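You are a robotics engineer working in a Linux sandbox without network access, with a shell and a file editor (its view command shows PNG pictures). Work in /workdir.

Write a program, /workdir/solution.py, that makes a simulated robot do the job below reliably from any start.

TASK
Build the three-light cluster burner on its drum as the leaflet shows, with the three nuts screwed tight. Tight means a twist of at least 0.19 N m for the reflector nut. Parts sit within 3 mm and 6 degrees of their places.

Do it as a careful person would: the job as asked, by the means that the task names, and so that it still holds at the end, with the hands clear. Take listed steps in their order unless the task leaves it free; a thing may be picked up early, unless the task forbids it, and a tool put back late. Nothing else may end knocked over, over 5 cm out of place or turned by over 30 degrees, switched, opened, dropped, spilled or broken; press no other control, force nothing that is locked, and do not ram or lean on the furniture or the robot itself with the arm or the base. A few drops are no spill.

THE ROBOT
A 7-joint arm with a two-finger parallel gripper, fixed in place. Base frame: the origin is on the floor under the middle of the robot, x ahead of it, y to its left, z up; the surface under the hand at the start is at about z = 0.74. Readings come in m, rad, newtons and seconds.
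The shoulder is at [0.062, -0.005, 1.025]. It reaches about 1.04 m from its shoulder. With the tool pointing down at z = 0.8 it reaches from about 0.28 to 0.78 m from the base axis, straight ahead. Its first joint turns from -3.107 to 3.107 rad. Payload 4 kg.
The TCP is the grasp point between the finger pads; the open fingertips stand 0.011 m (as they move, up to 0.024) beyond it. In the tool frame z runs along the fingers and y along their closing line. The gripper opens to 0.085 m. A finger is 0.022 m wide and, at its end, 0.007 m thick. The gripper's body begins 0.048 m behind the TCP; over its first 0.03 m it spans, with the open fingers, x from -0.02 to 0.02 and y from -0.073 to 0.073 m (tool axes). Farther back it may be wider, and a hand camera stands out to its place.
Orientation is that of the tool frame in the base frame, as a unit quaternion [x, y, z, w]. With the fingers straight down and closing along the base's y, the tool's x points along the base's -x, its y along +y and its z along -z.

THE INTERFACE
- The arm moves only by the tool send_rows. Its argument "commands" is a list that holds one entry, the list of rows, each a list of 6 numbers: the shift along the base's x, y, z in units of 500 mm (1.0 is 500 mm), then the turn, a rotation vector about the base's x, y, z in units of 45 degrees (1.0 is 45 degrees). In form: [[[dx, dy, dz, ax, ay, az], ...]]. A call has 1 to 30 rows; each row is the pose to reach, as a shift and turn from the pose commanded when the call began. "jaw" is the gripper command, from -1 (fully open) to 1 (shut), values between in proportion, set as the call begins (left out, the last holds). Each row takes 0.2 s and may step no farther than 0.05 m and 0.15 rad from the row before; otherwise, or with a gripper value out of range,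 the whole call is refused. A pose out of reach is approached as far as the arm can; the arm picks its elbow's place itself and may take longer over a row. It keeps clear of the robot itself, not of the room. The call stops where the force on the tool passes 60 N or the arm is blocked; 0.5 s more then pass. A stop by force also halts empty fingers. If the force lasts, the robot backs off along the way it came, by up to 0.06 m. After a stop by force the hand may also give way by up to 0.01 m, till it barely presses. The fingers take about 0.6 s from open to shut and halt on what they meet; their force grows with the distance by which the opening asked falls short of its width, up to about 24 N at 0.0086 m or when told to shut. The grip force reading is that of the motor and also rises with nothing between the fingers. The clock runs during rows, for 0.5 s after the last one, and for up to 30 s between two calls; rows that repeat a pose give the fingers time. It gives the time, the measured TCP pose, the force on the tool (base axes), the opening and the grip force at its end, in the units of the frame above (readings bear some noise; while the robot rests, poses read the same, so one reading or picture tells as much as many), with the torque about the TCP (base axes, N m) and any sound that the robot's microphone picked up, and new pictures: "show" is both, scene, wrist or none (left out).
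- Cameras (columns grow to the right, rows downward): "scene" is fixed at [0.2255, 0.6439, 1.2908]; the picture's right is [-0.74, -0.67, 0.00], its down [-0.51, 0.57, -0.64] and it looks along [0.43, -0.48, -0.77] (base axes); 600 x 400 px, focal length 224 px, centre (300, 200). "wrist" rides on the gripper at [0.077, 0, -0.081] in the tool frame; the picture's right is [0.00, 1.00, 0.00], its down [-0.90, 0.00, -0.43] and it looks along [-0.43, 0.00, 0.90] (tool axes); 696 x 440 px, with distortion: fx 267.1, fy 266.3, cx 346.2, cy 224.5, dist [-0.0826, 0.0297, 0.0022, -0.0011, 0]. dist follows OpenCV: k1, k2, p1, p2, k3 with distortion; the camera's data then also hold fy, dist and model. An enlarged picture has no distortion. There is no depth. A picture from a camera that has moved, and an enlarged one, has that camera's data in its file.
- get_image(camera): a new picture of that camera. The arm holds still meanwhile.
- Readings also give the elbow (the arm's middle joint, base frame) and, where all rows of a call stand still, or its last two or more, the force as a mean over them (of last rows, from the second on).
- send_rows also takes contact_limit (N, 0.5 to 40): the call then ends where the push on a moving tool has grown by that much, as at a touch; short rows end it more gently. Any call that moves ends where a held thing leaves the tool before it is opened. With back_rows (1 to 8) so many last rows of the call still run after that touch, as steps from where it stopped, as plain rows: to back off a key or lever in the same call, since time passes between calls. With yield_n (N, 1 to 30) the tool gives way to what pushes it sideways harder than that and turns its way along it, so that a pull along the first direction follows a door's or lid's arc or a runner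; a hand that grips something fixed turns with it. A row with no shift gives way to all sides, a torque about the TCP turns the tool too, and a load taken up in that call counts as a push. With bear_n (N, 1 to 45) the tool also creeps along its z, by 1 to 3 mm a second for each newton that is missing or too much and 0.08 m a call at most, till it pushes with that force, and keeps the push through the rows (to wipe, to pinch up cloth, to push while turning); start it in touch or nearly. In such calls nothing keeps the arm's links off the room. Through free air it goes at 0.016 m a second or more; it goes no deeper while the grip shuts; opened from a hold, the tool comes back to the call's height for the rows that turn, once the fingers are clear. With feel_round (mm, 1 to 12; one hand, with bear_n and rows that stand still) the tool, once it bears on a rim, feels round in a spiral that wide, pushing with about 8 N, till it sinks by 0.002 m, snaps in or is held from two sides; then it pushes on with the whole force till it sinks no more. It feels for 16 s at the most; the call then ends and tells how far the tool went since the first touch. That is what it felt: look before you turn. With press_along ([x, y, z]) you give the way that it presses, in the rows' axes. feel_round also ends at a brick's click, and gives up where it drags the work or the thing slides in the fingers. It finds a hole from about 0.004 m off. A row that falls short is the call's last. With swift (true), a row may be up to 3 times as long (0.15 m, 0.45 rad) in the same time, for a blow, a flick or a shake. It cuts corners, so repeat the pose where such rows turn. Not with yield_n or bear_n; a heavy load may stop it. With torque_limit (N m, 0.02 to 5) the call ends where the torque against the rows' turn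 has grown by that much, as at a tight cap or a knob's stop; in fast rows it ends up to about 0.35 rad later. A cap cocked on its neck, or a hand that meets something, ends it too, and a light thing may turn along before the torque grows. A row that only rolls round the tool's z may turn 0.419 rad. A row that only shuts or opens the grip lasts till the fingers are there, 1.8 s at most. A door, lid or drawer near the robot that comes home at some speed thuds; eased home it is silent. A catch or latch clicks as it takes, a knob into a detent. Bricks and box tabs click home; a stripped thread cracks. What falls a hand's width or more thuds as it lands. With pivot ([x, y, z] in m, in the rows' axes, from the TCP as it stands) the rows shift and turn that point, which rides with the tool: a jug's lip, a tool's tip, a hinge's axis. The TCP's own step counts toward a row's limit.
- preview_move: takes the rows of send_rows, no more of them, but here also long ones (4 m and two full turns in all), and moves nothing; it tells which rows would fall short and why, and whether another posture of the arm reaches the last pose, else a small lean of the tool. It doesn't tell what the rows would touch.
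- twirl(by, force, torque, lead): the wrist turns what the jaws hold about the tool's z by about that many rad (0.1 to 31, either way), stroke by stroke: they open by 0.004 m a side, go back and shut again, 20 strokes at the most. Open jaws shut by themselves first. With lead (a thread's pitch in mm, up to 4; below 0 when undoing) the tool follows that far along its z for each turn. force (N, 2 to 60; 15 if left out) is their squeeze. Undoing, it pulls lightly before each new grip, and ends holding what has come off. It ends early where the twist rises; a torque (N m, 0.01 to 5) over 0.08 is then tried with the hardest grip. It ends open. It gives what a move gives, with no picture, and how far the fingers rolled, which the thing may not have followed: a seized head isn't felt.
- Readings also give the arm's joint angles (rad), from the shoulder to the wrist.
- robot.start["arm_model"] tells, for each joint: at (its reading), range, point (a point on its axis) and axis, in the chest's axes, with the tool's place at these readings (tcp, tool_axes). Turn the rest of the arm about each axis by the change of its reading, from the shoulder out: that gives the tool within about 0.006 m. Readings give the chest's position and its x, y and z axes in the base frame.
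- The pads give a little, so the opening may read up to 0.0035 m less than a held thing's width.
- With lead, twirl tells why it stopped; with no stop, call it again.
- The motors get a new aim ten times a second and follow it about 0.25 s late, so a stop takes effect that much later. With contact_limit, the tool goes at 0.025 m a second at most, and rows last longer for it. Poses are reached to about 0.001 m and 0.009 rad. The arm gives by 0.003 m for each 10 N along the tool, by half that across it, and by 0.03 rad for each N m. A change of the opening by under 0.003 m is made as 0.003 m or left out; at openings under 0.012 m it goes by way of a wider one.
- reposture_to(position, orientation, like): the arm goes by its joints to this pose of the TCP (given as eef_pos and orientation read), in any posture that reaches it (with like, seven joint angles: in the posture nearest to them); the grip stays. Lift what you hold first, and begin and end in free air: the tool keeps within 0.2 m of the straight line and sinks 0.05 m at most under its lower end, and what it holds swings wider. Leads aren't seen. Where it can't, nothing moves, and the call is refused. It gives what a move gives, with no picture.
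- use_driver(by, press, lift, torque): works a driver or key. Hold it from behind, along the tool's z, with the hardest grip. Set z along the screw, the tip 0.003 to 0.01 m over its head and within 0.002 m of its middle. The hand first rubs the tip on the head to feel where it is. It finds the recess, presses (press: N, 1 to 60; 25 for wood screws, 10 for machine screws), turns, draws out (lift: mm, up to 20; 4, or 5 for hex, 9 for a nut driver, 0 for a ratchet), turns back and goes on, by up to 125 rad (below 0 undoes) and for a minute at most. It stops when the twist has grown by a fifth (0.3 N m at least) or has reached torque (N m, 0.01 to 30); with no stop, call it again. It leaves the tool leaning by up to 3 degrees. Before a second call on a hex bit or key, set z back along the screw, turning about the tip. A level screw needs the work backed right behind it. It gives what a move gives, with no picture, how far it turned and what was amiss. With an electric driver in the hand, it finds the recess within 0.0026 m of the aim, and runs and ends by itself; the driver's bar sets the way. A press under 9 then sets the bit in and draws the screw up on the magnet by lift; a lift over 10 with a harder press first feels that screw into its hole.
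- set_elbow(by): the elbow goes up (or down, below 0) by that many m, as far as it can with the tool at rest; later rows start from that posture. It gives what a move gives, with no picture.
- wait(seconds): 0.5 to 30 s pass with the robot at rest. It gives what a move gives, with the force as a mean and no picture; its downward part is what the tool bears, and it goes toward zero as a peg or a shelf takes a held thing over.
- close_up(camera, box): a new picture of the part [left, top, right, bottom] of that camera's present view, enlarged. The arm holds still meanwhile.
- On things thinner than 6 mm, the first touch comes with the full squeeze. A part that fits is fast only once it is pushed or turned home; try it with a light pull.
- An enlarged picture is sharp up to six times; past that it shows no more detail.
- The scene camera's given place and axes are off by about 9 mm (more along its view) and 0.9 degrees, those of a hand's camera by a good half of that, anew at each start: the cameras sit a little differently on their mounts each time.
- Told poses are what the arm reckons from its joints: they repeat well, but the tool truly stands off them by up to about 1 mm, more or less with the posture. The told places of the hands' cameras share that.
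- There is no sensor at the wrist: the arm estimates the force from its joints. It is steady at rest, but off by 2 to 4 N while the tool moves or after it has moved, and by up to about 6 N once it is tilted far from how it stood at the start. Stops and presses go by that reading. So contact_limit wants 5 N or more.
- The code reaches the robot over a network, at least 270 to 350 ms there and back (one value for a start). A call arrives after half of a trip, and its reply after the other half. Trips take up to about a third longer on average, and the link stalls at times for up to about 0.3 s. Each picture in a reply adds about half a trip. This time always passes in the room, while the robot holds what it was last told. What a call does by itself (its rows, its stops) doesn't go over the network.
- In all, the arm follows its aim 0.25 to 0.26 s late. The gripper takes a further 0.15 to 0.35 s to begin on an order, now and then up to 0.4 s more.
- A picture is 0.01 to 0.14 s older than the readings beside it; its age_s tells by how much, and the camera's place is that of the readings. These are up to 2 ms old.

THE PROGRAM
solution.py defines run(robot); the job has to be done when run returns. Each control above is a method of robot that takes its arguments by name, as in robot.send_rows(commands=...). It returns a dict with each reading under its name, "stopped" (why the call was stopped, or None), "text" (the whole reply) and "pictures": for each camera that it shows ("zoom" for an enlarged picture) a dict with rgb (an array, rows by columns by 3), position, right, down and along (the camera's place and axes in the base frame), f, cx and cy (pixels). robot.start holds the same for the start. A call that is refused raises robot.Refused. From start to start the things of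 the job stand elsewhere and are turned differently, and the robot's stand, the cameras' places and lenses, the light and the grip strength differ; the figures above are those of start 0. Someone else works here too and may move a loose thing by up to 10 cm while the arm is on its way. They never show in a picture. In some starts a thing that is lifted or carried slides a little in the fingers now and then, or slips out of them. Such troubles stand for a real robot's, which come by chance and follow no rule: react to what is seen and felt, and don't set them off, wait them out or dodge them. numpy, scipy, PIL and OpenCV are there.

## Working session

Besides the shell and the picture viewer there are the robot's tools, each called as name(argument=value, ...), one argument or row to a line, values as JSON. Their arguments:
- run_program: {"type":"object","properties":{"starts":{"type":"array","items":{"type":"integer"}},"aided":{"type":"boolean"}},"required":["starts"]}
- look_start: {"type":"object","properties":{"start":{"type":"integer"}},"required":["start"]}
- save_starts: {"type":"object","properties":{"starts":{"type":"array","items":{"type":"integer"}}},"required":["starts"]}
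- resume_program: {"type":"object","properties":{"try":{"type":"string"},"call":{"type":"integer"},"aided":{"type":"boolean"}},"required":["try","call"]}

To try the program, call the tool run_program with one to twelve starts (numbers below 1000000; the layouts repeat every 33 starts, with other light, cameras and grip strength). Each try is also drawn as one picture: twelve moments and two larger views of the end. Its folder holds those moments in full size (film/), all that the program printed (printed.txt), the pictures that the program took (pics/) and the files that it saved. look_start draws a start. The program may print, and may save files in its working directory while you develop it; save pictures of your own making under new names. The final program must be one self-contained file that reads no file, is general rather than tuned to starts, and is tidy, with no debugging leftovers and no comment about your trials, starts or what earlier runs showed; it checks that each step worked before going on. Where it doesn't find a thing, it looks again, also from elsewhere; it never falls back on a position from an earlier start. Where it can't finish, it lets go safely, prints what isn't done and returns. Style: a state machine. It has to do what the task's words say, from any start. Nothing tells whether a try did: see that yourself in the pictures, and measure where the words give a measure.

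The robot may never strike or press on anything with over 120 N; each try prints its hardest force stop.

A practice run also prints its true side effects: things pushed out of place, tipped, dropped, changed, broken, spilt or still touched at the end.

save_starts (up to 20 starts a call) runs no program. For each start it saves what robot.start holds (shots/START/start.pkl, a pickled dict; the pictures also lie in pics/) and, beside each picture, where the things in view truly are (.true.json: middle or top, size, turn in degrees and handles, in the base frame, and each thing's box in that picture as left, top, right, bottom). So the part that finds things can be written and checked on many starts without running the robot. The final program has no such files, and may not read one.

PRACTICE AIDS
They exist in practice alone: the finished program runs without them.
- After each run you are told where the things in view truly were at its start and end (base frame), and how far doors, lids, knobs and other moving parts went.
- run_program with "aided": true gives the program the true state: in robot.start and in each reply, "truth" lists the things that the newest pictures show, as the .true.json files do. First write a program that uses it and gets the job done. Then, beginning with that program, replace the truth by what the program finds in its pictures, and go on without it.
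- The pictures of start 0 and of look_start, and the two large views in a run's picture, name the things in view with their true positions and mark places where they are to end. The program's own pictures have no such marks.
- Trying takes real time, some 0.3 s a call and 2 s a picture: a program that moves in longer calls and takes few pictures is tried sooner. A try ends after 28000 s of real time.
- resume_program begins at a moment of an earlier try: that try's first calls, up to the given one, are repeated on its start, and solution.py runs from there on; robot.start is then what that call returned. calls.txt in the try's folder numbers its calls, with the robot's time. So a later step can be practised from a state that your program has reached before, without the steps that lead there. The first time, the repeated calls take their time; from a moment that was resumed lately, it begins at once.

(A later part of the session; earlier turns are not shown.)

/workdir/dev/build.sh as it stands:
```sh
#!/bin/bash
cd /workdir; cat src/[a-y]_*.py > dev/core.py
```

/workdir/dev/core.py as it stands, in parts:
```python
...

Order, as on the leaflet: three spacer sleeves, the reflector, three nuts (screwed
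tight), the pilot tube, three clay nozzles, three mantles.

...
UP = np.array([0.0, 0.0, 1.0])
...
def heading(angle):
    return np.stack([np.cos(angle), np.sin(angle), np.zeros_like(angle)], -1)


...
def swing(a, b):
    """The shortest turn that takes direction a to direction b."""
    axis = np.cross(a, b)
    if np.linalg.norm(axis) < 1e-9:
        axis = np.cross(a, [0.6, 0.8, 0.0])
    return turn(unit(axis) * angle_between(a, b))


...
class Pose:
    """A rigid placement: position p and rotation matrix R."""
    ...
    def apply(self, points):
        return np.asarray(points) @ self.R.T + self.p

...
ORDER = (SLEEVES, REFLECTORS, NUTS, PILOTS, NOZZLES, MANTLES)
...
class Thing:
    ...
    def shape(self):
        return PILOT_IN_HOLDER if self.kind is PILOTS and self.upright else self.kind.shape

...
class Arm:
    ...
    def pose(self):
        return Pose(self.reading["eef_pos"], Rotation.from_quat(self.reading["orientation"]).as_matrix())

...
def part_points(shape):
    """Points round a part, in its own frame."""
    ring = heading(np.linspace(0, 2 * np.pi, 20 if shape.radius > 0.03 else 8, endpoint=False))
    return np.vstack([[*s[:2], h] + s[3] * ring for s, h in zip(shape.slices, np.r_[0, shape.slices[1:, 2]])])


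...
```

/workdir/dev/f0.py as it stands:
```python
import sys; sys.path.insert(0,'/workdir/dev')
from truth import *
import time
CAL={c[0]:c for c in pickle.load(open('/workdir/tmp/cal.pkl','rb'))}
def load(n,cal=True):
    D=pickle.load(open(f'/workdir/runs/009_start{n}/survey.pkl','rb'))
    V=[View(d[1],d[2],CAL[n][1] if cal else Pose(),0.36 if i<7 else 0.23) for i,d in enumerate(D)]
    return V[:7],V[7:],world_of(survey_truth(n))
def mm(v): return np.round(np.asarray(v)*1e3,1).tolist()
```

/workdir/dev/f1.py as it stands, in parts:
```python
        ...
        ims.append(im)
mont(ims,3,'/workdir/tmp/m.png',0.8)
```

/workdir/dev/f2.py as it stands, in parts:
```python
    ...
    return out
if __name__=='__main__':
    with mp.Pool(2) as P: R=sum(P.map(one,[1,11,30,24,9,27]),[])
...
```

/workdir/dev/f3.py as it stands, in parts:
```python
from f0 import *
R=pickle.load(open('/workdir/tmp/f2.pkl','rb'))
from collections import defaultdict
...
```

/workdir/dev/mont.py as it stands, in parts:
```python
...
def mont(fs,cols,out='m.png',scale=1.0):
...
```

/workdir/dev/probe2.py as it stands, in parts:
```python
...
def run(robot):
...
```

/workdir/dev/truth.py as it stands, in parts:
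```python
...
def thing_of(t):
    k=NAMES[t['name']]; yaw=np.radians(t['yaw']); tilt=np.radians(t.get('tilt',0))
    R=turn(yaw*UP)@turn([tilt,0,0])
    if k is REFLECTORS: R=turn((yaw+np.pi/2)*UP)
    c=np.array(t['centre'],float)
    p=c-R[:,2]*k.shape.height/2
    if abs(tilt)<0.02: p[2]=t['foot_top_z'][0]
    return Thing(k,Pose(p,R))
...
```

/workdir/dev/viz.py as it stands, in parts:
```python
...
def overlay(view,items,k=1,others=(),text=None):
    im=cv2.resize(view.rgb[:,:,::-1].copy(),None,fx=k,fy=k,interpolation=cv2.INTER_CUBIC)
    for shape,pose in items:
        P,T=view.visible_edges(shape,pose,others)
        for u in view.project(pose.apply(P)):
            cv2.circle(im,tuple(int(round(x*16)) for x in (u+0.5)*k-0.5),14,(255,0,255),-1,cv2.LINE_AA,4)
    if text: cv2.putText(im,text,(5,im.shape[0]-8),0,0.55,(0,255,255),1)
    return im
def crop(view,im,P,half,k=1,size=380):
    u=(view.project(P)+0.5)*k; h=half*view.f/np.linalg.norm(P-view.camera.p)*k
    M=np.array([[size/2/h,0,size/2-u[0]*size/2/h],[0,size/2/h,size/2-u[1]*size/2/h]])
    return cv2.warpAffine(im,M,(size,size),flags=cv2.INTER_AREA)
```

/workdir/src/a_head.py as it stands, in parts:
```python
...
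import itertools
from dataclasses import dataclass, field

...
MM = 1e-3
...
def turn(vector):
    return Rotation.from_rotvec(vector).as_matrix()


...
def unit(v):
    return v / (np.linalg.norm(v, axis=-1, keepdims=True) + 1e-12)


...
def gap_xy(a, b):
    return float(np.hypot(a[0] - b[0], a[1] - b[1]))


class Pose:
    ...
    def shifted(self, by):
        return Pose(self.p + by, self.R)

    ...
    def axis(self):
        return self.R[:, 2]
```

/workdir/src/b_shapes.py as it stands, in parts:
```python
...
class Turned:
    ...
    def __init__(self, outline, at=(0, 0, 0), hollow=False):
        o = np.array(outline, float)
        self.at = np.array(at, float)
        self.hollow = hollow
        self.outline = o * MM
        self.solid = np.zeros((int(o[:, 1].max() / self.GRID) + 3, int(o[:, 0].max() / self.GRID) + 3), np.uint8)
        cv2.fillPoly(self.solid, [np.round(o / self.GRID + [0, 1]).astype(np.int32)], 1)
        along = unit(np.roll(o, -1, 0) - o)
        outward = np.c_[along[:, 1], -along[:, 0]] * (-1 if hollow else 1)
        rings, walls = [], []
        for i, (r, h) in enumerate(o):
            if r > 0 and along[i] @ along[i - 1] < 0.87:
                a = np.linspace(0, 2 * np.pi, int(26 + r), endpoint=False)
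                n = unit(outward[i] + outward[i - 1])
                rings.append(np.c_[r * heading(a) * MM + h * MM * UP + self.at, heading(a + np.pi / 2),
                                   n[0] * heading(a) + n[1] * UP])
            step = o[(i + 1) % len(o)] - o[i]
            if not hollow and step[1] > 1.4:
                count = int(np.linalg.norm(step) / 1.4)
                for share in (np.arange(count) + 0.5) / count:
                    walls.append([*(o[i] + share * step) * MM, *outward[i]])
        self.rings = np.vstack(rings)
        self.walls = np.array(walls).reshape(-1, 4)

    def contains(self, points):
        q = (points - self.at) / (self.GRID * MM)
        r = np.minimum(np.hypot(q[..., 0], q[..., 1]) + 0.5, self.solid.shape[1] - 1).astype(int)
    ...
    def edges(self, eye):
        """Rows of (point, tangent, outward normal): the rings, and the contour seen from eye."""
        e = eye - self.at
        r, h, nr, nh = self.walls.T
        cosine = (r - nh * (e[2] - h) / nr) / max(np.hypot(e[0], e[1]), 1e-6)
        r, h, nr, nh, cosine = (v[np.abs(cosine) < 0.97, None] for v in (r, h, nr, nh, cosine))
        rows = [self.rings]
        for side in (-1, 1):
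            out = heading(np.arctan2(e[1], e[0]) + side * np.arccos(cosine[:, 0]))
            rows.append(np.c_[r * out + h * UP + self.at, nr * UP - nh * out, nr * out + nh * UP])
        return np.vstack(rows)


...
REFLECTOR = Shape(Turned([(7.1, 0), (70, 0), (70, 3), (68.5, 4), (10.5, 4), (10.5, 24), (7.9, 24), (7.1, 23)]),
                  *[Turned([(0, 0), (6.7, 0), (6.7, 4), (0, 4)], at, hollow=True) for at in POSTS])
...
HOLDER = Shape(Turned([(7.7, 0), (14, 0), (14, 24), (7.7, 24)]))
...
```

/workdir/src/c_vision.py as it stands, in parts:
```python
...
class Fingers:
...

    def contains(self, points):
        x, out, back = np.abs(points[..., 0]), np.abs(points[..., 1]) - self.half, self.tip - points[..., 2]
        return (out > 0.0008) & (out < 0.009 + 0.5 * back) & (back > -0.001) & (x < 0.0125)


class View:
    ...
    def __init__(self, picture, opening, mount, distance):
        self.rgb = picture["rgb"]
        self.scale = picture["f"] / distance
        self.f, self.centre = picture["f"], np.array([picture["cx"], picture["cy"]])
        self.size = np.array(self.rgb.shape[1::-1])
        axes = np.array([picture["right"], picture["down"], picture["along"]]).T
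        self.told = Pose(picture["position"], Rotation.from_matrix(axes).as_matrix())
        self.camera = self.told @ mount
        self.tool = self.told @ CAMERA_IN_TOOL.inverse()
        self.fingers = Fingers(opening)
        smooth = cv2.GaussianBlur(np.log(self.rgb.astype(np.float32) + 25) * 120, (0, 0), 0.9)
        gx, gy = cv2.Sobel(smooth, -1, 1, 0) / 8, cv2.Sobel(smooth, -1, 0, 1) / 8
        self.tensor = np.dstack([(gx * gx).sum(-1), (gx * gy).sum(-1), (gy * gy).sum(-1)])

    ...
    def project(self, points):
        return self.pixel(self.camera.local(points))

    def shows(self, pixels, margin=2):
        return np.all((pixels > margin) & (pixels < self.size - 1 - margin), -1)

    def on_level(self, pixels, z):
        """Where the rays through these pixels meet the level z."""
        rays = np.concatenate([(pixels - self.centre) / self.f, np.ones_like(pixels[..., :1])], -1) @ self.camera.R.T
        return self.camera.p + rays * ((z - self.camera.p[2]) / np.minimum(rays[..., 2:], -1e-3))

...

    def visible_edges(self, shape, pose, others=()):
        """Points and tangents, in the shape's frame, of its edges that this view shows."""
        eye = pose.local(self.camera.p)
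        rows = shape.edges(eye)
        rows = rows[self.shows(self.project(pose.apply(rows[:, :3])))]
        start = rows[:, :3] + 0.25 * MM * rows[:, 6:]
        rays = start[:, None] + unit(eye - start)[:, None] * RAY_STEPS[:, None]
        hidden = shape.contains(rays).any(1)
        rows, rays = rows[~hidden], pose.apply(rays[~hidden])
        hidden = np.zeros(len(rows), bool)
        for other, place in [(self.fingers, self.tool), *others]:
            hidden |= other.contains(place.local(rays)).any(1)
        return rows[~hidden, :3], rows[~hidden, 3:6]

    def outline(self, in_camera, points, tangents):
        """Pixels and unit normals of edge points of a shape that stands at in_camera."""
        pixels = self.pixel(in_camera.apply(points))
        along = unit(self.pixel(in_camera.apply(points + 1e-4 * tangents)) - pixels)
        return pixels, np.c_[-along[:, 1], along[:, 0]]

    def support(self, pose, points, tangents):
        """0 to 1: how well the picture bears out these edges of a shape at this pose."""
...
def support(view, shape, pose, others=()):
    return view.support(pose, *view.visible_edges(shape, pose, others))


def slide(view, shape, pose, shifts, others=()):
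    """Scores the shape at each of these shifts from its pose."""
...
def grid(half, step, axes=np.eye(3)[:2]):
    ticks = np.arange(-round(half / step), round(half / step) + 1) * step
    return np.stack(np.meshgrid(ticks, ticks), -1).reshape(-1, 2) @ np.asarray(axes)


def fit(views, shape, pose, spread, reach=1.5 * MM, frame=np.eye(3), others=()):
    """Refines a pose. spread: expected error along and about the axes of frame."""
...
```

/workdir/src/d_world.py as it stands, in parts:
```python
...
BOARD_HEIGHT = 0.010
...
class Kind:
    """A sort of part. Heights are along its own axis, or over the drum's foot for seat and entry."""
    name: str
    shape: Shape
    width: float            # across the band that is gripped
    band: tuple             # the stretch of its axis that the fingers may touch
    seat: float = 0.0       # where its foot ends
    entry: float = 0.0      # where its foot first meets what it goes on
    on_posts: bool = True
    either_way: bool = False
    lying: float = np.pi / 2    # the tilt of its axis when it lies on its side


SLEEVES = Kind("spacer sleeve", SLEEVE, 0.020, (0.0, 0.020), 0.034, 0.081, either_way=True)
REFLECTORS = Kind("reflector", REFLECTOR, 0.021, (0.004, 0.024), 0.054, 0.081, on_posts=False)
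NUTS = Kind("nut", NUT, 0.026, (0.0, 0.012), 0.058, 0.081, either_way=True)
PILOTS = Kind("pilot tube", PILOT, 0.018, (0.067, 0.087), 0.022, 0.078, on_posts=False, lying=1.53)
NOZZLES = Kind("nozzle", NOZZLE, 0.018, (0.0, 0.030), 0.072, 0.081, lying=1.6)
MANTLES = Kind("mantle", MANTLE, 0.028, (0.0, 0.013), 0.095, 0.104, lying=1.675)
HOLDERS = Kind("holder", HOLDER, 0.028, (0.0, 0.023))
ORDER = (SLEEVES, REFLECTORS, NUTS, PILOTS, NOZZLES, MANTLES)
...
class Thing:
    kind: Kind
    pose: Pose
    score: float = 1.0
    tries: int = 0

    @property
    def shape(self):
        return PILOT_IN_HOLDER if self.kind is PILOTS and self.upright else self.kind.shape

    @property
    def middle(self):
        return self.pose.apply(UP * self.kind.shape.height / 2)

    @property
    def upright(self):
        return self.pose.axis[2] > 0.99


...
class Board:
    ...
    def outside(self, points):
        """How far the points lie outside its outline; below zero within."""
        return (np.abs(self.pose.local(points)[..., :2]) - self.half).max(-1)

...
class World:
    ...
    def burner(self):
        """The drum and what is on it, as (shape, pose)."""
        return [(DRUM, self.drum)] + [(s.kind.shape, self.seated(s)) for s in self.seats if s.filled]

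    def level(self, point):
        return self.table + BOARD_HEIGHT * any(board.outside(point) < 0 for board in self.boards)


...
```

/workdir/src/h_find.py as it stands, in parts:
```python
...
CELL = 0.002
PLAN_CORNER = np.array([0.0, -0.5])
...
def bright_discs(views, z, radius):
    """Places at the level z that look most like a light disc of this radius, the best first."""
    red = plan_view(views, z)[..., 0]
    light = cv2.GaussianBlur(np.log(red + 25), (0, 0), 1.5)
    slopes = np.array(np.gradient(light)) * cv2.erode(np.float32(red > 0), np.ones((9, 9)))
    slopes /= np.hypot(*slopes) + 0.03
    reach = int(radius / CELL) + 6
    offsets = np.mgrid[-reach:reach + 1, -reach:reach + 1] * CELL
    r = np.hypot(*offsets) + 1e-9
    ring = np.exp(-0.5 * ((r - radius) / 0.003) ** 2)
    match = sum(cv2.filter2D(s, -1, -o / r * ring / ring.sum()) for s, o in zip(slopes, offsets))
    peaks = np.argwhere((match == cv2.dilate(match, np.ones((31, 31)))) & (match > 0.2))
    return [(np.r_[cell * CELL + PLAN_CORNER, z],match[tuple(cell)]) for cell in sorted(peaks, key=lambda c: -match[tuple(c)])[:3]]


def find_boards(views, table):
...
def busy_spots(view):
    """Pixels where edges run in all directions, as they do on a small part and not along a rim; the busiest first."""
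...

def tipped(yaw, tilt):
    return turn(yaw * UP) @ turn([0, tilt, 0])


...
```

```bash
cd /workdir && cat >> src/h_find.py <<'E'


def silhouette(view, shape, pose):
    mask = np.zeros(view.rgb.shape[:2], np.uint8)
    ring = heading(np.linspace(0, 2 * np.pi, 20, endpoint=False))
    for body in shape.bodies:
        circles = view.project(pose.apply(body.outline[:, :1, None] * ring + body.outline[:, 1:, None] * UP + body.at))
        for pair in zip(circles, circles[1:]):
            cv2.fillConvexPoly(mask, cv2.convexHull(np.round(np.vstack(pair)).astype(np.int32)), 1)
    return mask


def distinctness(view, shape, pose):
    """0 to 1: how much of the shape's picture has colours that are not found just round it."""
    mask = silhouette(view, shape, pose)
    away = cv2.distanceTransform(1 - mask, cv2.DIST_L2, 3) / view.scale
    inner, outer = view.tones[cv2.erode(mask, np.ones((3, 3))) > 0], view.tones[(away > 0.0025) & (away < 0.008)]
    if min(len(inner), len(outer)) < 50:
        return 0.0
    inner, outer = (a[np.linspace(0, len(a) - 1, 300).astype(int)] for a in (inner, outer))
    nearest = np.sort(np.linalg.norm(inner[:, None] - outer, axis=-1), 1)[:, 3]
    return float(np.mean(np.clip(nearest / 0.06 - 0.5, 0, 1))), np.median(inner,0), np.median(outer,0)
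E
python - <<'E'
s=open('/workdir/src/c_vision.py').read()
s=s.replace('''        gx, gy = cv2.Sobel''','''        self.tones = smooth @ np.float32([[0.1, 0.1, 0.1], [1, -1, 0], [0.5, 0.5, -1]]).T / 120
        gx, gy = cv2.Sobel''')
open('/workdir/src/c_vision.py','w').write(s)
E
dev/build.sh; cd dev
cat > f4.py <<'E'
from f0 import *
import multiprocessing as mp
cv2.setNumThreads(1)
KN={k.name:k for k in ORDER}
R=pickle.load(open('/workdir/tmp/f2.pkl','rb'))
def mk(r):
    k=KN[r[0]]; Rm=swing(UP,r[7]); return Thing(k,Pose(r[6]-r[7]*k.shape.height/2,Rm))
def one(n):
    S,_,W=load(n); out=[]
    for nn,vi,p,true,rows in R:
        if nn!=n: continue
        best={}
        for r in rows:
            if r[2]>0.45 and (r[:2] not in best or r[2]>best[r[:2]][2]): best[r[:2]]=r
        for r in best.values():
            t=mk(r); d=distinctness(S[vi],t.shape,t.pose)
            if not d: continue
            near=[x for x in W.loose if x.kind is t.kind and np.linalg.norm(x.middle-t.middle)<0.014 and x.upright==t.upright]
            out.append((n,vi,p,r[0],r[1],r[2],d[0],r[4],bool(near),true and true[0],t.pose,d[1],d[2]))
    return out
if __name__=='__main__':
    with mp.Pool(2) as P: O=sum(P.map(one,[1,11,30,24,9,27]),[])
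    pickle.dump(O,open('/workdir/tmp/f4.pkl','wb'))
    im=np.full((900,1000,3),255,np.uint8)
    for o in O:
        c=(0,160,0) if o[8] else (255,0,0) if o[9] else (0,0,255)
        cv2.putText(im,{'spacer sleeve':'s','nut':'n','nozzle':'z','mantle':'m','pilot tube':'p'}[o[3]].upper() if o[4] else {'spacer sleeve':'s','nut':'n','nozzle':'z','mantle':'m','pilot tube':'p'}[o[3]],(int((o[5]-0.42)*2000),int(880-o[6]*850)),0,0.45,c,1)
    for x in np.arange(.5,.95,.1): cv2.putText(im,'%.1f'%x,(int((x-.42)*2000),898),0,0.5,(0,0,0),1)
    for y in np.arange(0,1.01,.1): cv2.putText(im,'%.1f'%y,(0,int(880-y*850)),0,0.5,(0,0,0),1)
    cv2.imwrite('/workdir/tmp/m.png',im)
E
OMP_NUM_THREADS=1 OPENBLAS_NUM_THREADS=1 python f4.py
```

```text
(no output)
```

View /workdir/tmp/m.png

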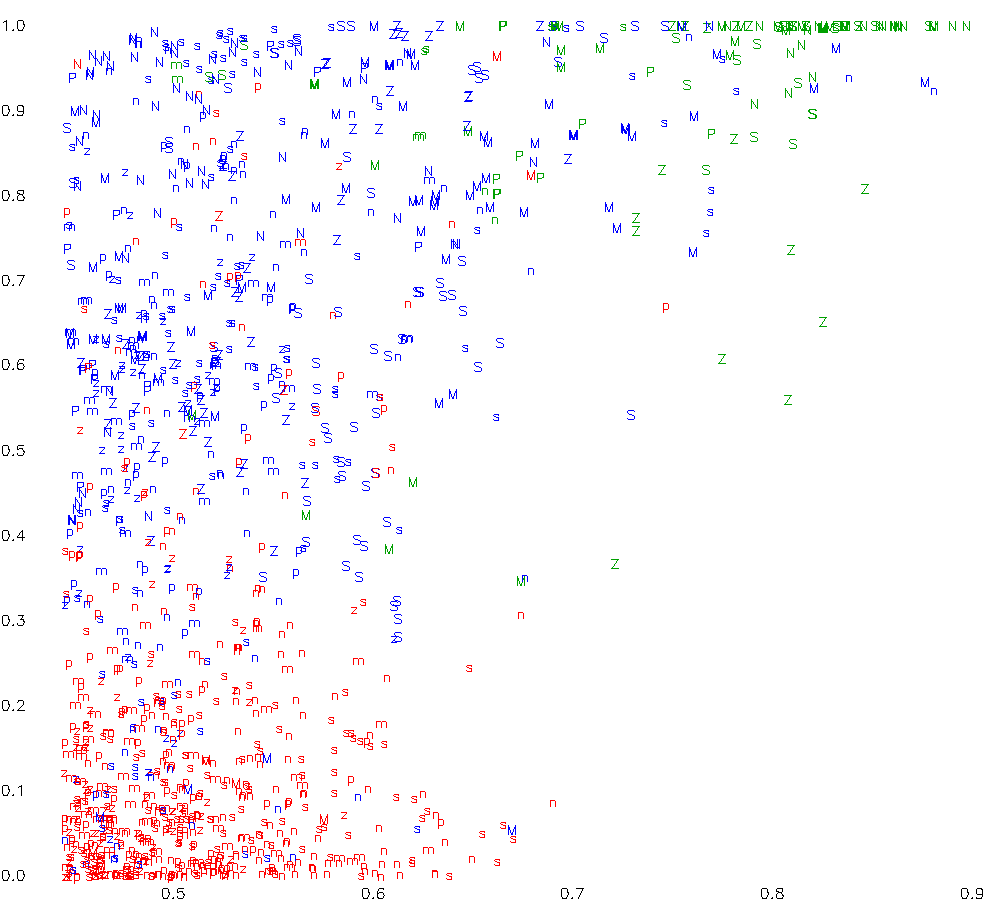

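```bash
cd /workdir/dev && cat > f5.py <<'E'
from f0 import *
O=pickle.load(open('/workdir/tmp/f4.pkl','rb'))
KN={k.name:k for k in ORDER}
from collections import defaultdict
C=defaultdict(list); seen=set(); ims=[]; L={}
for o in O:
    if o[8]: C[o[3]].append(o[11])
    key=(o[0],o[1],o[3],tuple(np.round(o[10].p,2)))
    if key not in seen and ((o[8] and (o[5]<0.66 or o[6]<0.5 or not o[4])) or (not o[9] and o[5]*o[6]>0.47)):
        seen.add(key)
        if o[0] not in L: L[o[0]]=load(o[0])
        v=L[o[0]][0][o[1]]; t=Thing(KN[o[3]],o[10])
        im=crop(v,overlay(v,[(t.shape,t.pose)],4),t.middle,0.04,4,260); cv2.putText(im,'%d/%d %s %.2f %.2f %s'%(o[0],o[1],o[3][:6],o[5],o[6],'T' if o[8] else 'F'),(3,14),0,0.5,(0,255,255),1); ims.append(im)
for k,v in C.items(): print(k,np.percentile(v,[0,10,50,90,100],axis=0).T.round(2).tolist())
mont(ims[:35],7,'/workdir/tmp/m.png')
E
python f5.py
```

```text
nozzle [[1.28, 1.4, 1.49, 1.57, 1.59], [0.12, 0.13, 0.17, 0.21, 0.23], [0.2, 0.25, 0.29, 0.34, 0.4]]
nut [[1.34, 1.42, 1.55, 1.64, 1.65], [0.01, 0.02, 0.09, 0.15, 0.23], [0.07, 0.08, 0.27, 0.42, 0.62]]
mantle [[1.49, 1.53, 1.6, 1.65, 1.66], [0.0, 0.0, 0.04, 0.06, 0.06], [0.05, 0.06, 0.09, 0.13, 0.15]]
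pilot tube [[1.23, 1.33, 1.38, 1.42, 1.43], [0.18, 0.2, 0.21, 0.25, 0.29], [0.39, 0.46, 0.51, 0.61, 0.61]]
spacer sleeve [[1.14, 1.16, 1.25, 1.44, 1.46], [0.14, 0.14, 0.25, 0.37, 0.43], [0.22, 0.28, 0.4, 0.57, 0.62]]
```

View /workdir/tmp/m.png

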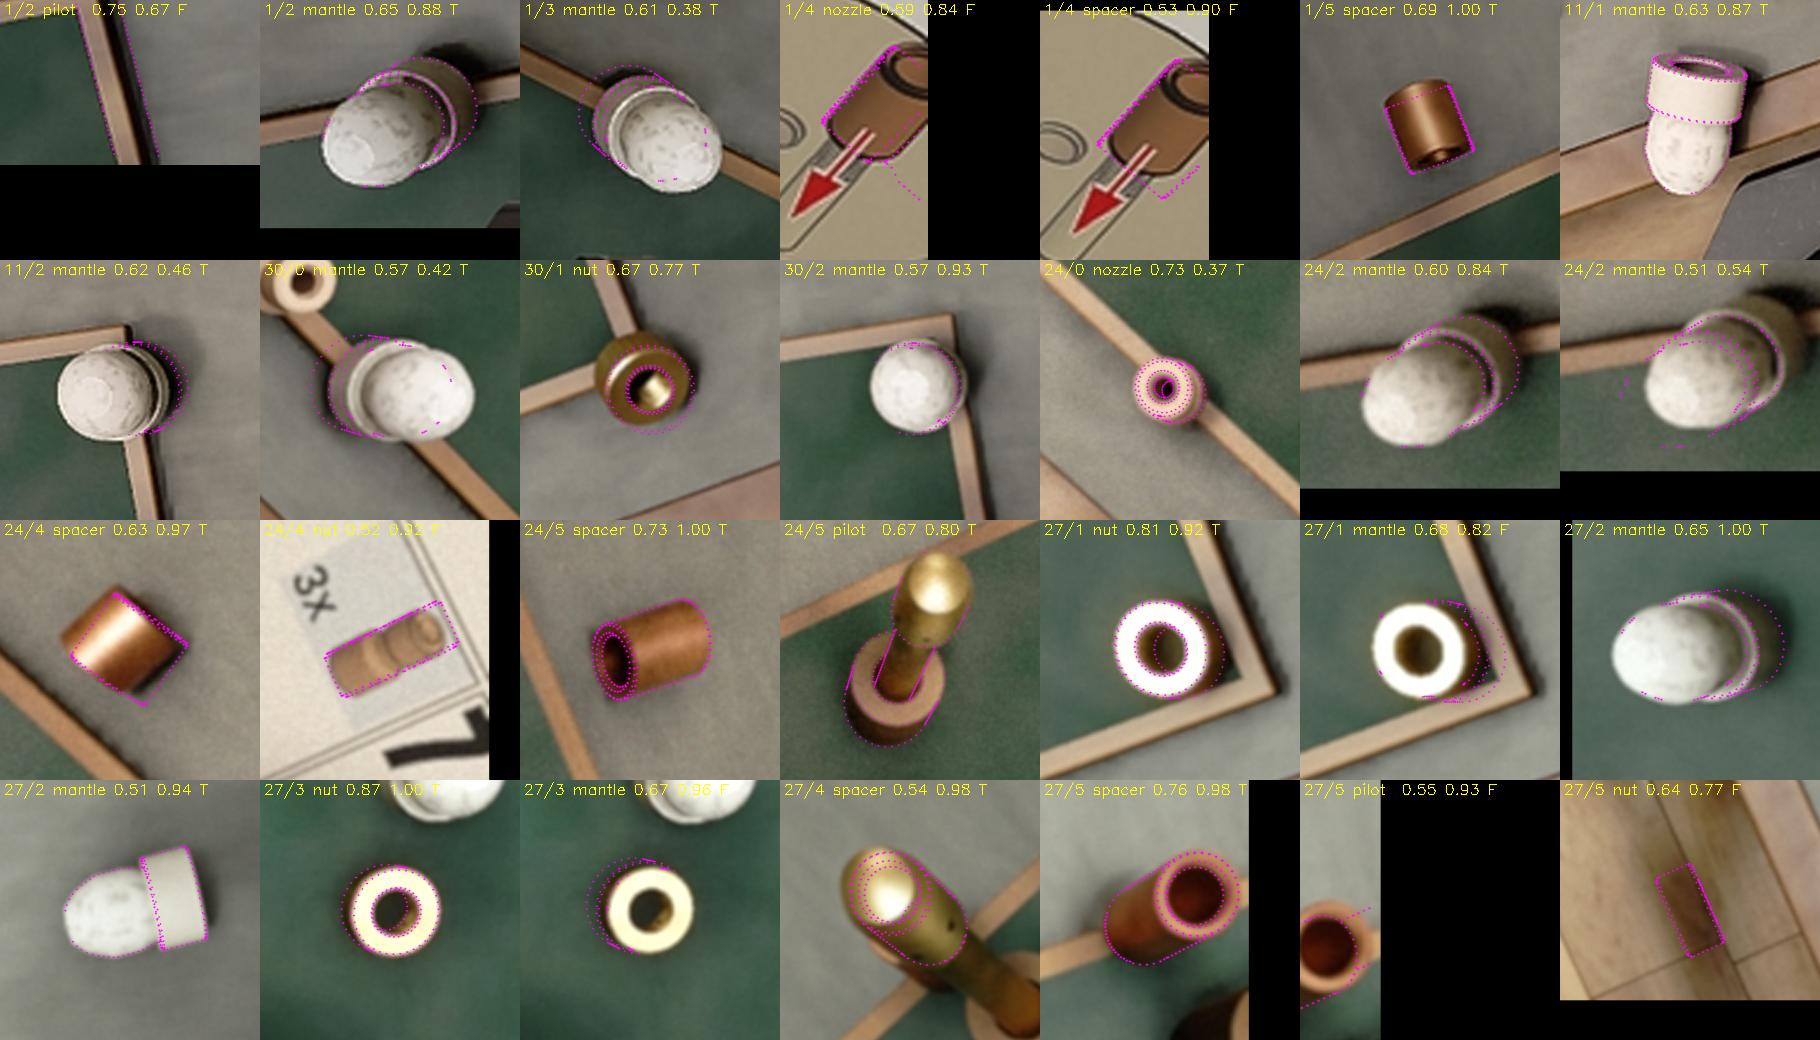

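```bash
cd /workdir && python - <<'E'
s=open('src/b_shapes.py').read()
old=s[s.index("        rings, walls = [], []"):s.index("    def contains(self, points):\n        q =")]
new='''        rings, walls = [], []
        for i, (r, h) in enumerate(o):
            if r > 0:
                a = np.linspace(0, 2 * np.pi, int(26 + r), endpoint=False)
                faces = [n[0] * heading(a) + n[1] * UP for n in (outward[i], outward[i - 1])]
                rings.append(np.c_[r * heading(a) * MM + h * MM * UP + self.at, heading(a + np.pi / 2), *faces])
            step = o[(i + 1) % len(o)] - o[i]
            if not hollow and step[1] > 1.4:
                count = int(np.linalg.norm(step) / 1.4)
                for share in (np.arange(count) + 0.5) / count:
                    walls.append([*(o[i] + share * step) * MM, *outward[i]])
        points, tangents, self.face_above, self.face_below = np.hsplit(np.vstack(rings), 4)
        self.rings = np.c_[points, tangents, unit(self.face_above + self.face_below)]
        self.sharp = (self.face_above * self.face_below).sum(1) < 0.87
        self.walls = np.array(walls).reshape(-1, 4)

'''
s=s.replace(old,new)
s=s.replace('''        """Rows of (point, tangent, outward normal): the rings, and the contour seen from eye."""
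''','''        """Rows of (point, tangent, outward normal): the sharp rings, and the contour seen from eye."""
        sight = eye - self.rings[:, :3]
        rows = [self.rings[self.sharp | ((sight * self.face_above).sum(1) * (sight * self.face_below).sum(1) < 0)]]
''')
s=s.replace("        rows = [self.rings]\n","")
open('src/b_shapes.py','w').write(s)

s=open('src/d_world.py').read()
s=s.replace('''    lying: float = np.pi / 2    # the tilt of its axis when it lies on its side
''','''    lying: float = 90.0                     # the tilt of its axis when it lies on its side, in degrees
    leaning: tuple = (-110, -70, 70, 110)   # and when it has tipped over a board's edge
''')
s=s.replace("lying=1.53","lying=87.6").replace("lying=1.6)","lying=92)").replace("lying=1.675","lying=96")
s=s.replace("0.034, 0.081, either_way=True)","0.034, 0.081, either_way=True, leaning=(35, 65))")
s=s.replace("0.058, 0.081, either_way=True)","0.058, 0.081, either_way=True, leaning=(25, 42))")
s=s.replace("0.054, 0.081, on_posts=False)","0.054, 0.081, on_posts=False, lying=None, leaning=(6,))")
s=s.replace('HOLDERS = Kind("holder", HOLDER, 0.028, (0.0, 0.023))','HOLDERS = Kind("holder", HOLDER, 0.028, (0.0, 0.023), lying=None, leaning=())')
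s=s.replace('''    score: float = 1.0
    tries: int = 0

    @property
    def shape''','''    level: float = 0.0      # the height of what it rests on
    score: float = 0.0
    evidence: float = 0.0
    sure: bool = False

    @property
    def shape''')
s=s.replace('''    def level(self, point):
        return self.table + BOARD_HEIGHT * any(board.outside(point) < 0 for board in self.boards)
''','''    def off_boards(self, points):
        return np.min([board.outside(points) for board in self.boards] + [np.ones(np.shape(points)[:-1])], 0)

    def wanted(self, kind):
        return sum(seat.kind is kind and not seat.filled for seat in self.seats)

    def missing(self):
        return [kind for kind in ORDER if sum(t.kind is kind and t.sure for t in self.loose) < self.wanted(kind)]
''')
open('src/d_world.py','w').write(s)

s=open('src/h_find.py').read()
s=s[:s.index('def tipped')].replace("(np.r_[cell * CELL + PLAN_CORNER, z],match[tuple(cell)])","np.r_[cell * CELL + PLAN_CORNER, z]")+'''def silhouette(view, shape, pose):
    mask = np.zeros(view.rgb.shape[:2], np.uint8)
    ring = heading(np.linspace(0, 2 * np.pi, 24, endpoint=False))
    for body in shape.bodies:
        circles = view.project(pose.apply(body.outline[:, :1, None] * ring + body.outline[:, 1:, None] * UP + body.at))
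        for pair in zip(circles, circles[1:]):
            cv2.fillConvexPoly(mask, cv2.convexHull(np.round(np.vstack(pair).clip(-9999, 9999)).astype(np.int32)), 1)
    return mask > 0


def distinctness(view, mask):
    """0 to 1: how much of the masked area has colours that are not found just round it."""
    away = cv2.distanceTransform(np.uint8(~mask), cv2.DIST_L2, 3) / view.scale
    inner, outer = view.tones[mask], view.tones[(away > 0.0025) & (away < 0.008)]
    if min(len(inner), len(outer)) < 50:
        return 0.0
    inner, outer = (a[np.linspace(0, len(a) - 1, 300).astype(int)] for a in (inner, outer))
    nearest = np.sort(np.linalg.norm(inner[:, None] - outer, axis=-1), 1)[:, 3]
    return float(np.mean(np.clip(nearest / 0.06 - 0.5, 0, 1)))


def tipped(yaw, degrees):
    return turn(yaw * UP) @ turn([0, np.radians(degrees), 0])


class Finder:
    """Recognises the loose things in one view."""

    def __init__(self, view, world, held=()):
        self.view, self.world = view, world
        self.screens = world.burner() + list(held)

    def ways_to_rest(self, kind, point, standing):
        """The (rotation, level) in which a part could be near the point: standing, or else lying or leaning."""
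        world, margin = self.world, kind.shape.radius + 0.02
        off = world.off_boards(point)
        levels = [world.table] * int(off > -0.02) + [world.table + BOARD_HEIGHT] * int(off < 0.02)
        if standing:
            return [(np.eye(3), level) for level in levels]
        yaws = np.radians(np.arange(0, 180 if kind.either_way else 360, 15)) if kind.lying else []
        ways = [(tipped(yaw, kind.lying), level) for yaw in yaws for level in levels]
        for board in (b for b in world.boards if -0.02 < b.outside(point) < margin):
            local = board.pose.local(point)[:2]
            out = board.pose.R[:, :2] @ (np.sign(local) * (np.abs(local) > board.half - 0.02))
            ways += [(tipped(np.arctan2(out[1], out[0]) + side, tilt), world.table)
                     for tilt in kind.leaning for side in (-0.6, 0, 0.6)]
        return ways

    def rested(self, thing, pose):
        """The pose, moved along the camera's ray until the thing touches its level."""
        shape = thing.kind.shape
        r, h = shape.bodies[0].outline.T
        lowest = pose.p[2] + (h * pose.axis[2] - r * np.hypot(*pose.axis[:2])).min()
        ray = pose.apply(UP * shape.height / 2) - self.view.camera.p
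        return pose.shifted(ray * (thing.level - lowest) / ray[2])

    def could_rest(self, thing):
        """Whether it is borne by what it is said to rest on, without being sunk into a board."""
        world, top = self.world, self.world.table + BOARD_HEIGHT
        if thing.level > top - 0.005:
            return world.off_boards(thing.middle) < 0.004
        points = thing.pose.apply(part_points(thing.kind.shape))
        sunk = np.minimum(-world.off_boards(points), top - points[:, 2]).max()
        leans = 0.2 < abs(thing.pose.axis[2]) < 0.999
        return world.off_boards(thing.middle) > -0.003 and sunk < 0.004 and not (leans and sunk < -0.008)

    def slid(self, thing, search):
        shifts = grid(search, 0.9 * MM)
        scores = slide(self.view, thing.shape, thing.pose, shifts)
        return replace(thing, pose=thing.pose.shifted(shifts[np.argmax(scores)]), score=scores.max())

    def guesses(self, pixel, kinds, standing):
        """Roughly fitted things at this pixel, the best first."""
        point, found = self.view.on_level(pixel, self.world.table + 0.02), []
        for kind in kinds:
            height = kind.shape.height
            anchors = [height / 2] if height < 0.05 else [0.014, height - 0.012]
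            for (R, level), anchor in itertools.product(self.ways_to_rest(kind, point, standing), anchors):
                thing = Thing(kind, Pose(point - anchor * R[:, 2], R), level)
                thing.pose = self.rested(thing, thing.pose)
                at = thing.pose.apply(anchor * UP)
                thing.pose = thing.pose.shifted(self.view.on_level(pixel, at[2]) - at)
                found.append(self.slid(thing, 0.017))
        return sorted((t for t in found if t.score > 0.25 and self.could_rest(t)), key=lambda t: -t.score)

    def measured(self, thing):
        """The thing fitted to the picture, with its score and the amount of evidence for it."""
        view, shape, pose = self.view, thing.shape, thing.pose
        if shape is REFLECTOR:
            pose = max((pose @ Pose(R=turn(a * UP)) for a in np.radians(np.arange(-60, 60, 4))),
                       key=lambda q: support(view, shape, q))
        frame = turn(np.arctan2(pose.axis[1], pose.axis[0]) * UP)
        for reach in (2 * MM, 1 * MM):
            if thing.upright:
                spread = [reach, reach, 0, 0, 0, 0.05 * (shape is REFLECTOR)]
            else:
                spread = [reach, reach, 0, 0, 0.02 if abs(pose.axis[2]) < 0.15 else 0.15, 0.12]
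            pose = self.rested(thing, fit([view], shape, pose, spread, reach, frame, self.screens))
        thing = replace(thing, pose=pose, score=0.0, evidence=0.0)
        if self.in_sight(thing, 0.7) and self.could_rest(thing):
            points, tangents = view.visible_edges(shape, pose, self.screens)
            borne_out = view.support(pose, points, tangents)
            distinct = 0.4 + 0.6 * distinctness(view, silhouette(view, shape, pose))
            thing.score, thing.evidence = borne_out * distinct, (borne_out - 0.35) * distinct * len(points) ** 0.5
        return thing

    def in_sight(self, thing, share, others=()):
        view, shape, pose = self.view, thing.shape, thing.pose
        edges = shape.edges(pose.local(view.camera.p))[:, :3]
        if view.shows(view.project(pose.apply(edges))).mean() < (share if shape is REFLECTOR else 0.98):
            return False
        whole = view.visible_edges(shape, pose, fingers=False)[0]
        return len(view.visible_edges(shape, pose, self.screens + list(others))[0]) >= share * len(whole)

    def identify(self, pixel, kinds):
        found = [self.measured(t) for t in self.guesses(pixel, kinds, standing=True)[:4]]
        if max((t.score for t in found), default=0) < 0.72:
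            found += [self.measured(t) for t in self.guesses(pixel, kinds, standing=False)[:6]]
        return found

    def observe(self):
        """Brings the world's loose things up to date: what is in sight is recognised afresh."""
        view, world = self.view, self.world
        seen = [t for t in world.loose
                if self.in_sight(t, 0.8, [(o.shape, o.pose) for o in world.loose if o is not t and gap_xy(o.middle, t.middle) < 0.1])]
        world.loose = [t for t in world.loose if t not in seen]
        taken = np.zeros(view.rgb.shape[:2], bool)
        for item in self.screens + [(t.shape, t.pose) for t in world.loose]:
            taken |= silhouette(view, *item)
        found = [self.measured(self.slid(t, 0.005)) for t in seen]
        kinds = [kind for kind in ORDER if world.wanted(kind)] + [HOLDERS] * any(t.kind is HOLDERS for t in seen + world.loose)
        settled, counted = taken.copy(), 0
        for pixel in busy_spots(view):
            for thing in (t for t in found[counted:] if t.score > 0.72):
                settled |= silhouette(view, thing.shape, thing.pose)
            counted = len(found)
            u, v = pixel.astype(int)
            near = int(0.004 * view.scale)
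            if view.shows(pixel, near) and not settled[v - near:v + near, u - near:u + near].any():
                found += self.identify(pixel, kinds)
        for thing in sorted((t for t in found if t.score > 0.45), key=lambda t: -t.evidence):
            mask = silhouette(view, thing.shape, thing.pose)
            if taken[mask].mean() < 0.25:
                taken |= mask
                again = any(t.kind is thing.kind and np.linalg.norm(t.middle - thing.middle) < 0.006 for t in seen)
                thing.sure = again or (thing.score > 0.6 and world.off_boards(thing.middle) < 0.03)
                world.loose.append(thing)
'''
open('src/h_find.py','w').write(s)
s=open('src/a_head.py').read().replace("import dataclass, field","import dataclass, field, replace"); open('src/a_head.py','w').write(s)
s=open('src/c_vision.py').read()
s=s.replace("def visible_edges(self, shape, pose, others=()):","def visible_edges(self, shape, pose, others=(), fingers=True):")
s=s.replace("for other, place in [(self.fingers, self.tool), *others]:","for other, place in [(self.fingers, self.tool)] * fingers + list(others):")
open('src/c_vision.py','w').write(s)
E
dev/build.sh; cd dev
sed -i 's/R=turn(yaw\*UP)@turn(\[tilt,0,0\])/R=turn(yaw*UP)@turn([tilt,0,0])/' truth.py
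cat > f6.py <<'E'
from f0 import *
import multiprocessing as mp
cv2.setNumThreads(1)
def one(n):
    S,_,T=load(n); W=World(table=0.74,drum=CAL[n][2]); W.boards=find_boards(S,0.74); t0=time.time(); ims=[]
    if n==11: W.boards=T.boards
    for v in S:
        old=list(W.loose); Finder(v,W).observe()
        for t in W.loose:
            if t not in old: t.view=v
    out=f'{n}: {time.time()-t0:.0f}s '; used=set(); sc=[]
    for t in W.loose:
        c=[x for x in T.loose if x.kind is t.kind and np.linalg.norm(x.middle-t.middle)<0.005 and x.upright==t.upright]
        if c: used.add(c[0]); sc.append(round(t.score,2))
        else: out+=f'\n   EXTRA {t.kind.name} up={t.upright} {mm(t.middle)} {t.score:.2f} sure={t.sure}'
        if not c or t.score<0.6:
            v=t.view; im=crop(v,overlay(v,[(t.shape,t.pose)],4),t.middle,0.04,4,220); cv2.putText(im,'%d %s %.2f %s'%(n,t.kind.name[:6],t.score,'T' if c else 'F'),(3,14),0,0.5,(0,255,255),1); ims.append(im)
    for x in T.loose:
        if x not in used and x.kind is not HOLDERS: out+=f'\n   MISSED {x.kind.name} up={x.upright} {mm(x.middle)}'
    print(out,'\n  ',[float(s) for s in sorted(sc)],flush=True)
    return ims
if __name__=='__main__':
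    with mp.Pool(2) as P: O=sum(P.map(one,[int(a) for a in sys.argv[1:]] or list(CAL),1),[])
    if O: mont(O[:48],8,'/workdir/tmp/m.png')
E
OMP_NUM_THREADS=1 OPENBLAS_NUM_THREADS=1 python f6.py
```

```text
0: 73s  
   [0.57, 0.64, 0.67, 0.72, 0.73, 0.75, 0.8, 0.84, 0.86, 0.86, 0.88, 0.89, 0.9, 0.9]
1: 85s 
   EXTRA nut up=False [848.3, 597.1, 753.1] 0.47 sure=False 
   [0.57, 0.67, 0.68, 0.74, 0.76, 0.76, 0.77, 0.77, 0.77, 0.81, 0.83, 0.83, 0.84, 0.87]
9: 103s  
   [0.61, 0.68, 0.69, 0.71, 0.74, 0.75, 0.78, 0.78, 0.81, 0.84, 0.87, 0.88, 0.9, 0.93]
11: 104s  
   [0.57, 0.58, 0.7, 0.71, 0.75, 0.75, 0.77, 0.8, 0.8, 0.83, 0.84, 0.85, 0.86, 0.86]
22: 72s 
   MISSED mantle up=True [502.0, 117.0, 770.0]
   MISSED nozzle up=True [315.0, 55.0, 766.0] 
   [0.65, 0.71, 0.72, 0.78, 0.78, 0.82, 0.82, 0.83, 0.84, 0.85, 0.85, 0.88]
13: 105s  
   [0.67, 0.68, 0.69, 0.71, 0.72, 0.78, 0.79, 0.79, 0.82, 0.83, 0.84, 0.84, 0.86, 0.86]
24: 112s 
   EXTRA nut up=False [889.0, 465.0, 753.0] 0.47 sure=False 
   [0.45, 0.58, 0.67, 0.72, 0.73, 0.75, 0.75, 0.76, 0.77, 0.78, 0.8, 0.86, 0.88, 0.89]
26: 110s 
   MISSED nozzle up=True [502.0, 94.0, 766.0] 
   [0.66, 0.69, 0.71, 0.72, 0.72, 0.74, 0.75, 0.76, 0.76, 0.77, 0.81, 0.86, 0.87]
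27: 99s 
   EXTRA nut up=False [366.5, 688.9, 753.3] 0.50 sure=False
   MISSED nozzle up=True [479.0, 93.0, 766.0] 
   [0.47, 0.59, 0.62, 0.7, 0.75, 0.77, 0.78, 0.78, 0.81, 0.81, 0.83, 0.85, 0.87]
28: 98s  
   [0.66, 0.71, 0.71, 0.74, 0.78, 0.79, 0.79, 0.82, 0.82, 0.83, 0.83, 0.84, 0.86, 0.88]
Still running in the background as job /tmp/bash_jobs.1000/fb789d9bfb16 (pid 3777).
```

View /workdir/tmp/m.png

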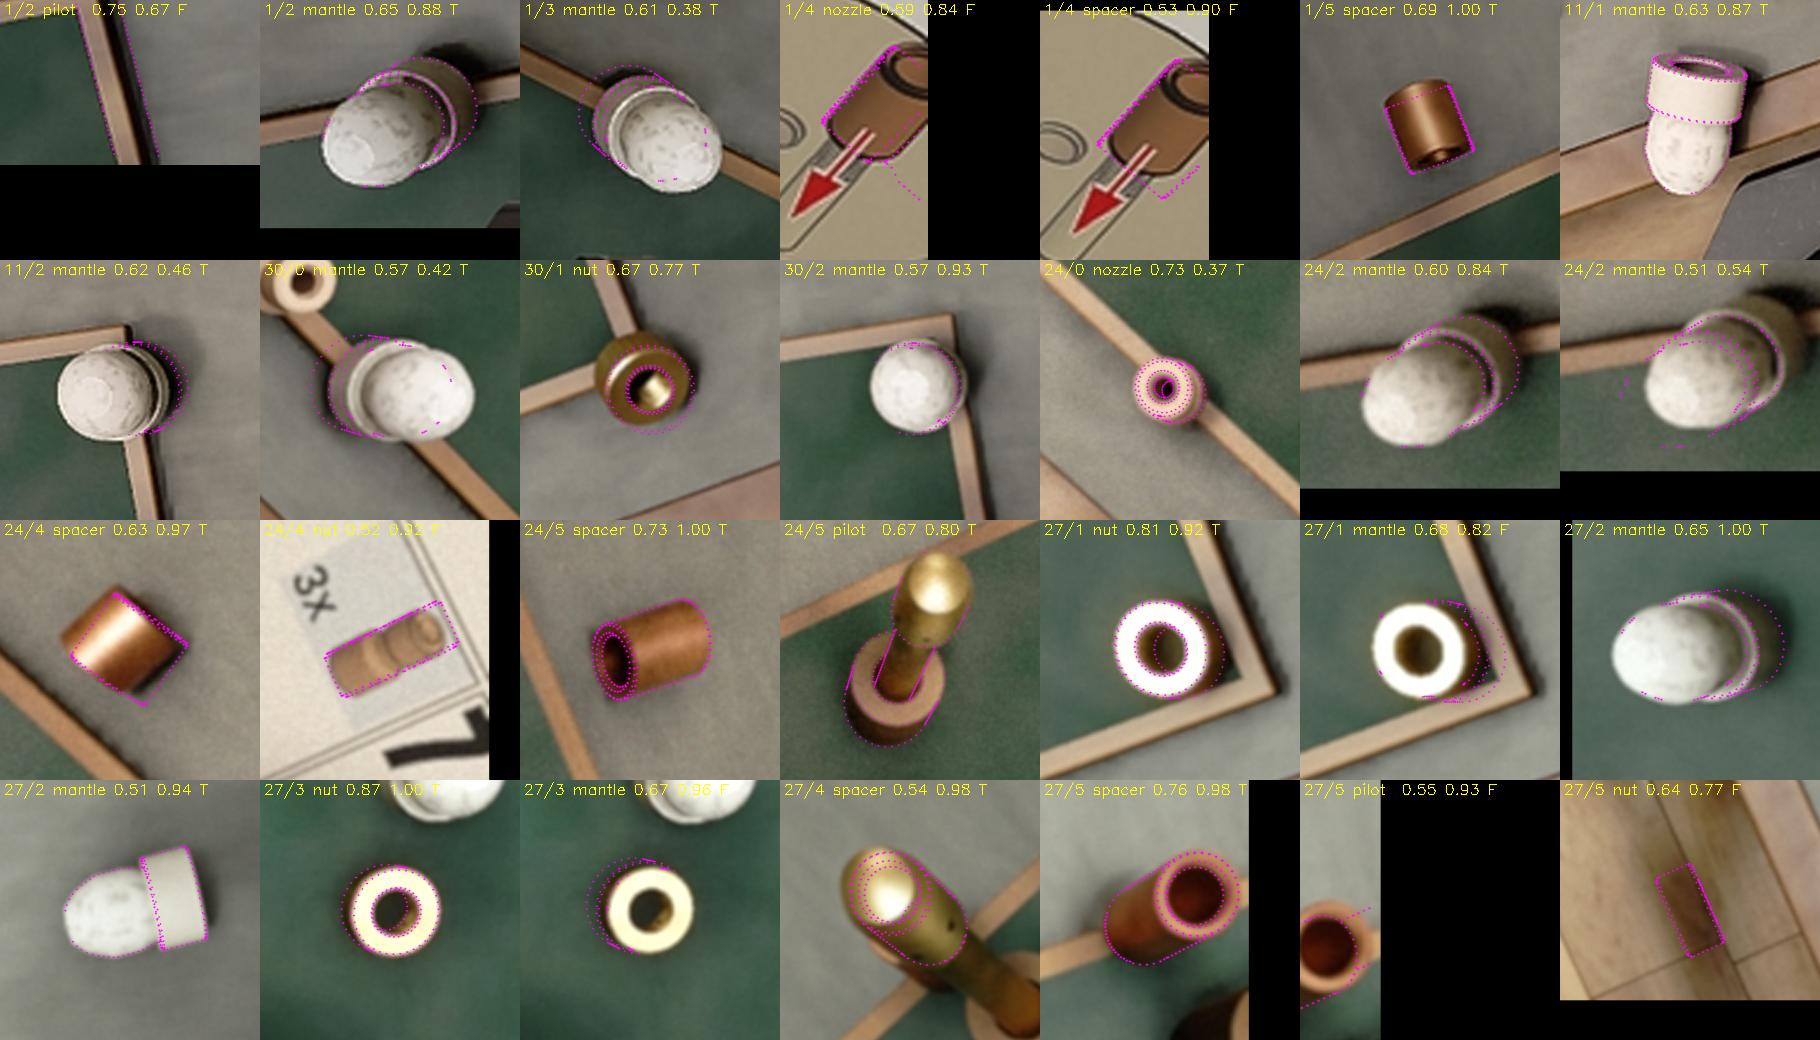

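```bash
tail -8 /tmp/bash_jobs.1000/fb789d9bfb16/stdout; cd /workdir/dev; cat > f7.py <<'E'
from f0 import *
import cProfile,pstats
n=24;S,_,T=load(n); W=World(table=0.74,drum=CAL[n][2]); W.boards=find_boards(S,0.74)
cProfile.run('Finder(S[0],W).observe()','/workdir/tmp/prof'); pstats.Stats('/workdir/tmp/prof').sort_stats('cumtime').print_stats(16)
E
OMP_NUM_THREADS=1 OPENBLAS_NUM_THREADS=1 python f7.py | cut -c1-150 | tail -22
```

```text
   [0.66, 0.71, 0.71, 0.74, 0.78, 0.79, 0.79, 0.82, 0.82, 0.83, 0.83, 0.84, 0.86, 0.88]
30: 109s  
   [0.46, 0.51, 0.61, 0.62, 0.64, 0.64, 0.66, 0.74, 0.75, 0.78, 0.81, 0.82, 0.82, 0.83]
31: 98s 
   EXTRA nut up=False [306.8, 60.8, 763.1] 0.47 sure=False
   EXTRA nut up=False [694.0, 421.6, 753.3] 0.58 sure=False
   MISSED mantle up=True [531.0, 113.0, 770.0] 
   [0.65, 0.68, 0.71, 0.73, 0.74, 0.76, 0.8, 0.81, 0.83, 0.84, 0.85, 0.86, 0.87]
   Ordered by: cumulative time
   List reduced from 237 to 16 due to restriction <16>

   ncalls  tottime  percall  cumtime  percall filename:lineno(function)
        1    0.000    0.000   23.425   23.425 {built-in method builtins.exec}
        1    0.000    0.000   23.425   23.425 <string>:1(<module>)
        1    0.002    0.002   23.425   23.425 /workdir/dev/core.py:1131(observe)
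       23    0.003    0.000   23.400    1.017 /workdir/dev/core.py:1125(identify)
       41    0.055    0.001   20.816    0.508 /workdir/dev/core.py:1082(guesses)
     2912    0.046    0.000   20.418    0.007 /workdir/dev/core.py:1077(slid)
     2912   10.573    0.004   19.887    0.007 /workdir/dev/core.py:341(slide)
     3557    1.167    0.000    5.226    0.001 /workdir/dev/core.py:268(visible_edges)
    10949    0.011    0.000    3.907    0.000 {method 'clip' of 'numpy.ndarray' objects}
      144    0.006    0.000    2.581    0.018 /workdir/dev/core.py:1096(measured)
     4083    0.029    0.000    2.007    0.000 /workdir/dev/core.py:163(contains)
     5925    1.820    0.000    1.971    0.000 /workdir/dev/core.py:124(contains)
      288    0.005    0.000    1.245    0.004 /workdir/dev/core.py:359(fit)
```

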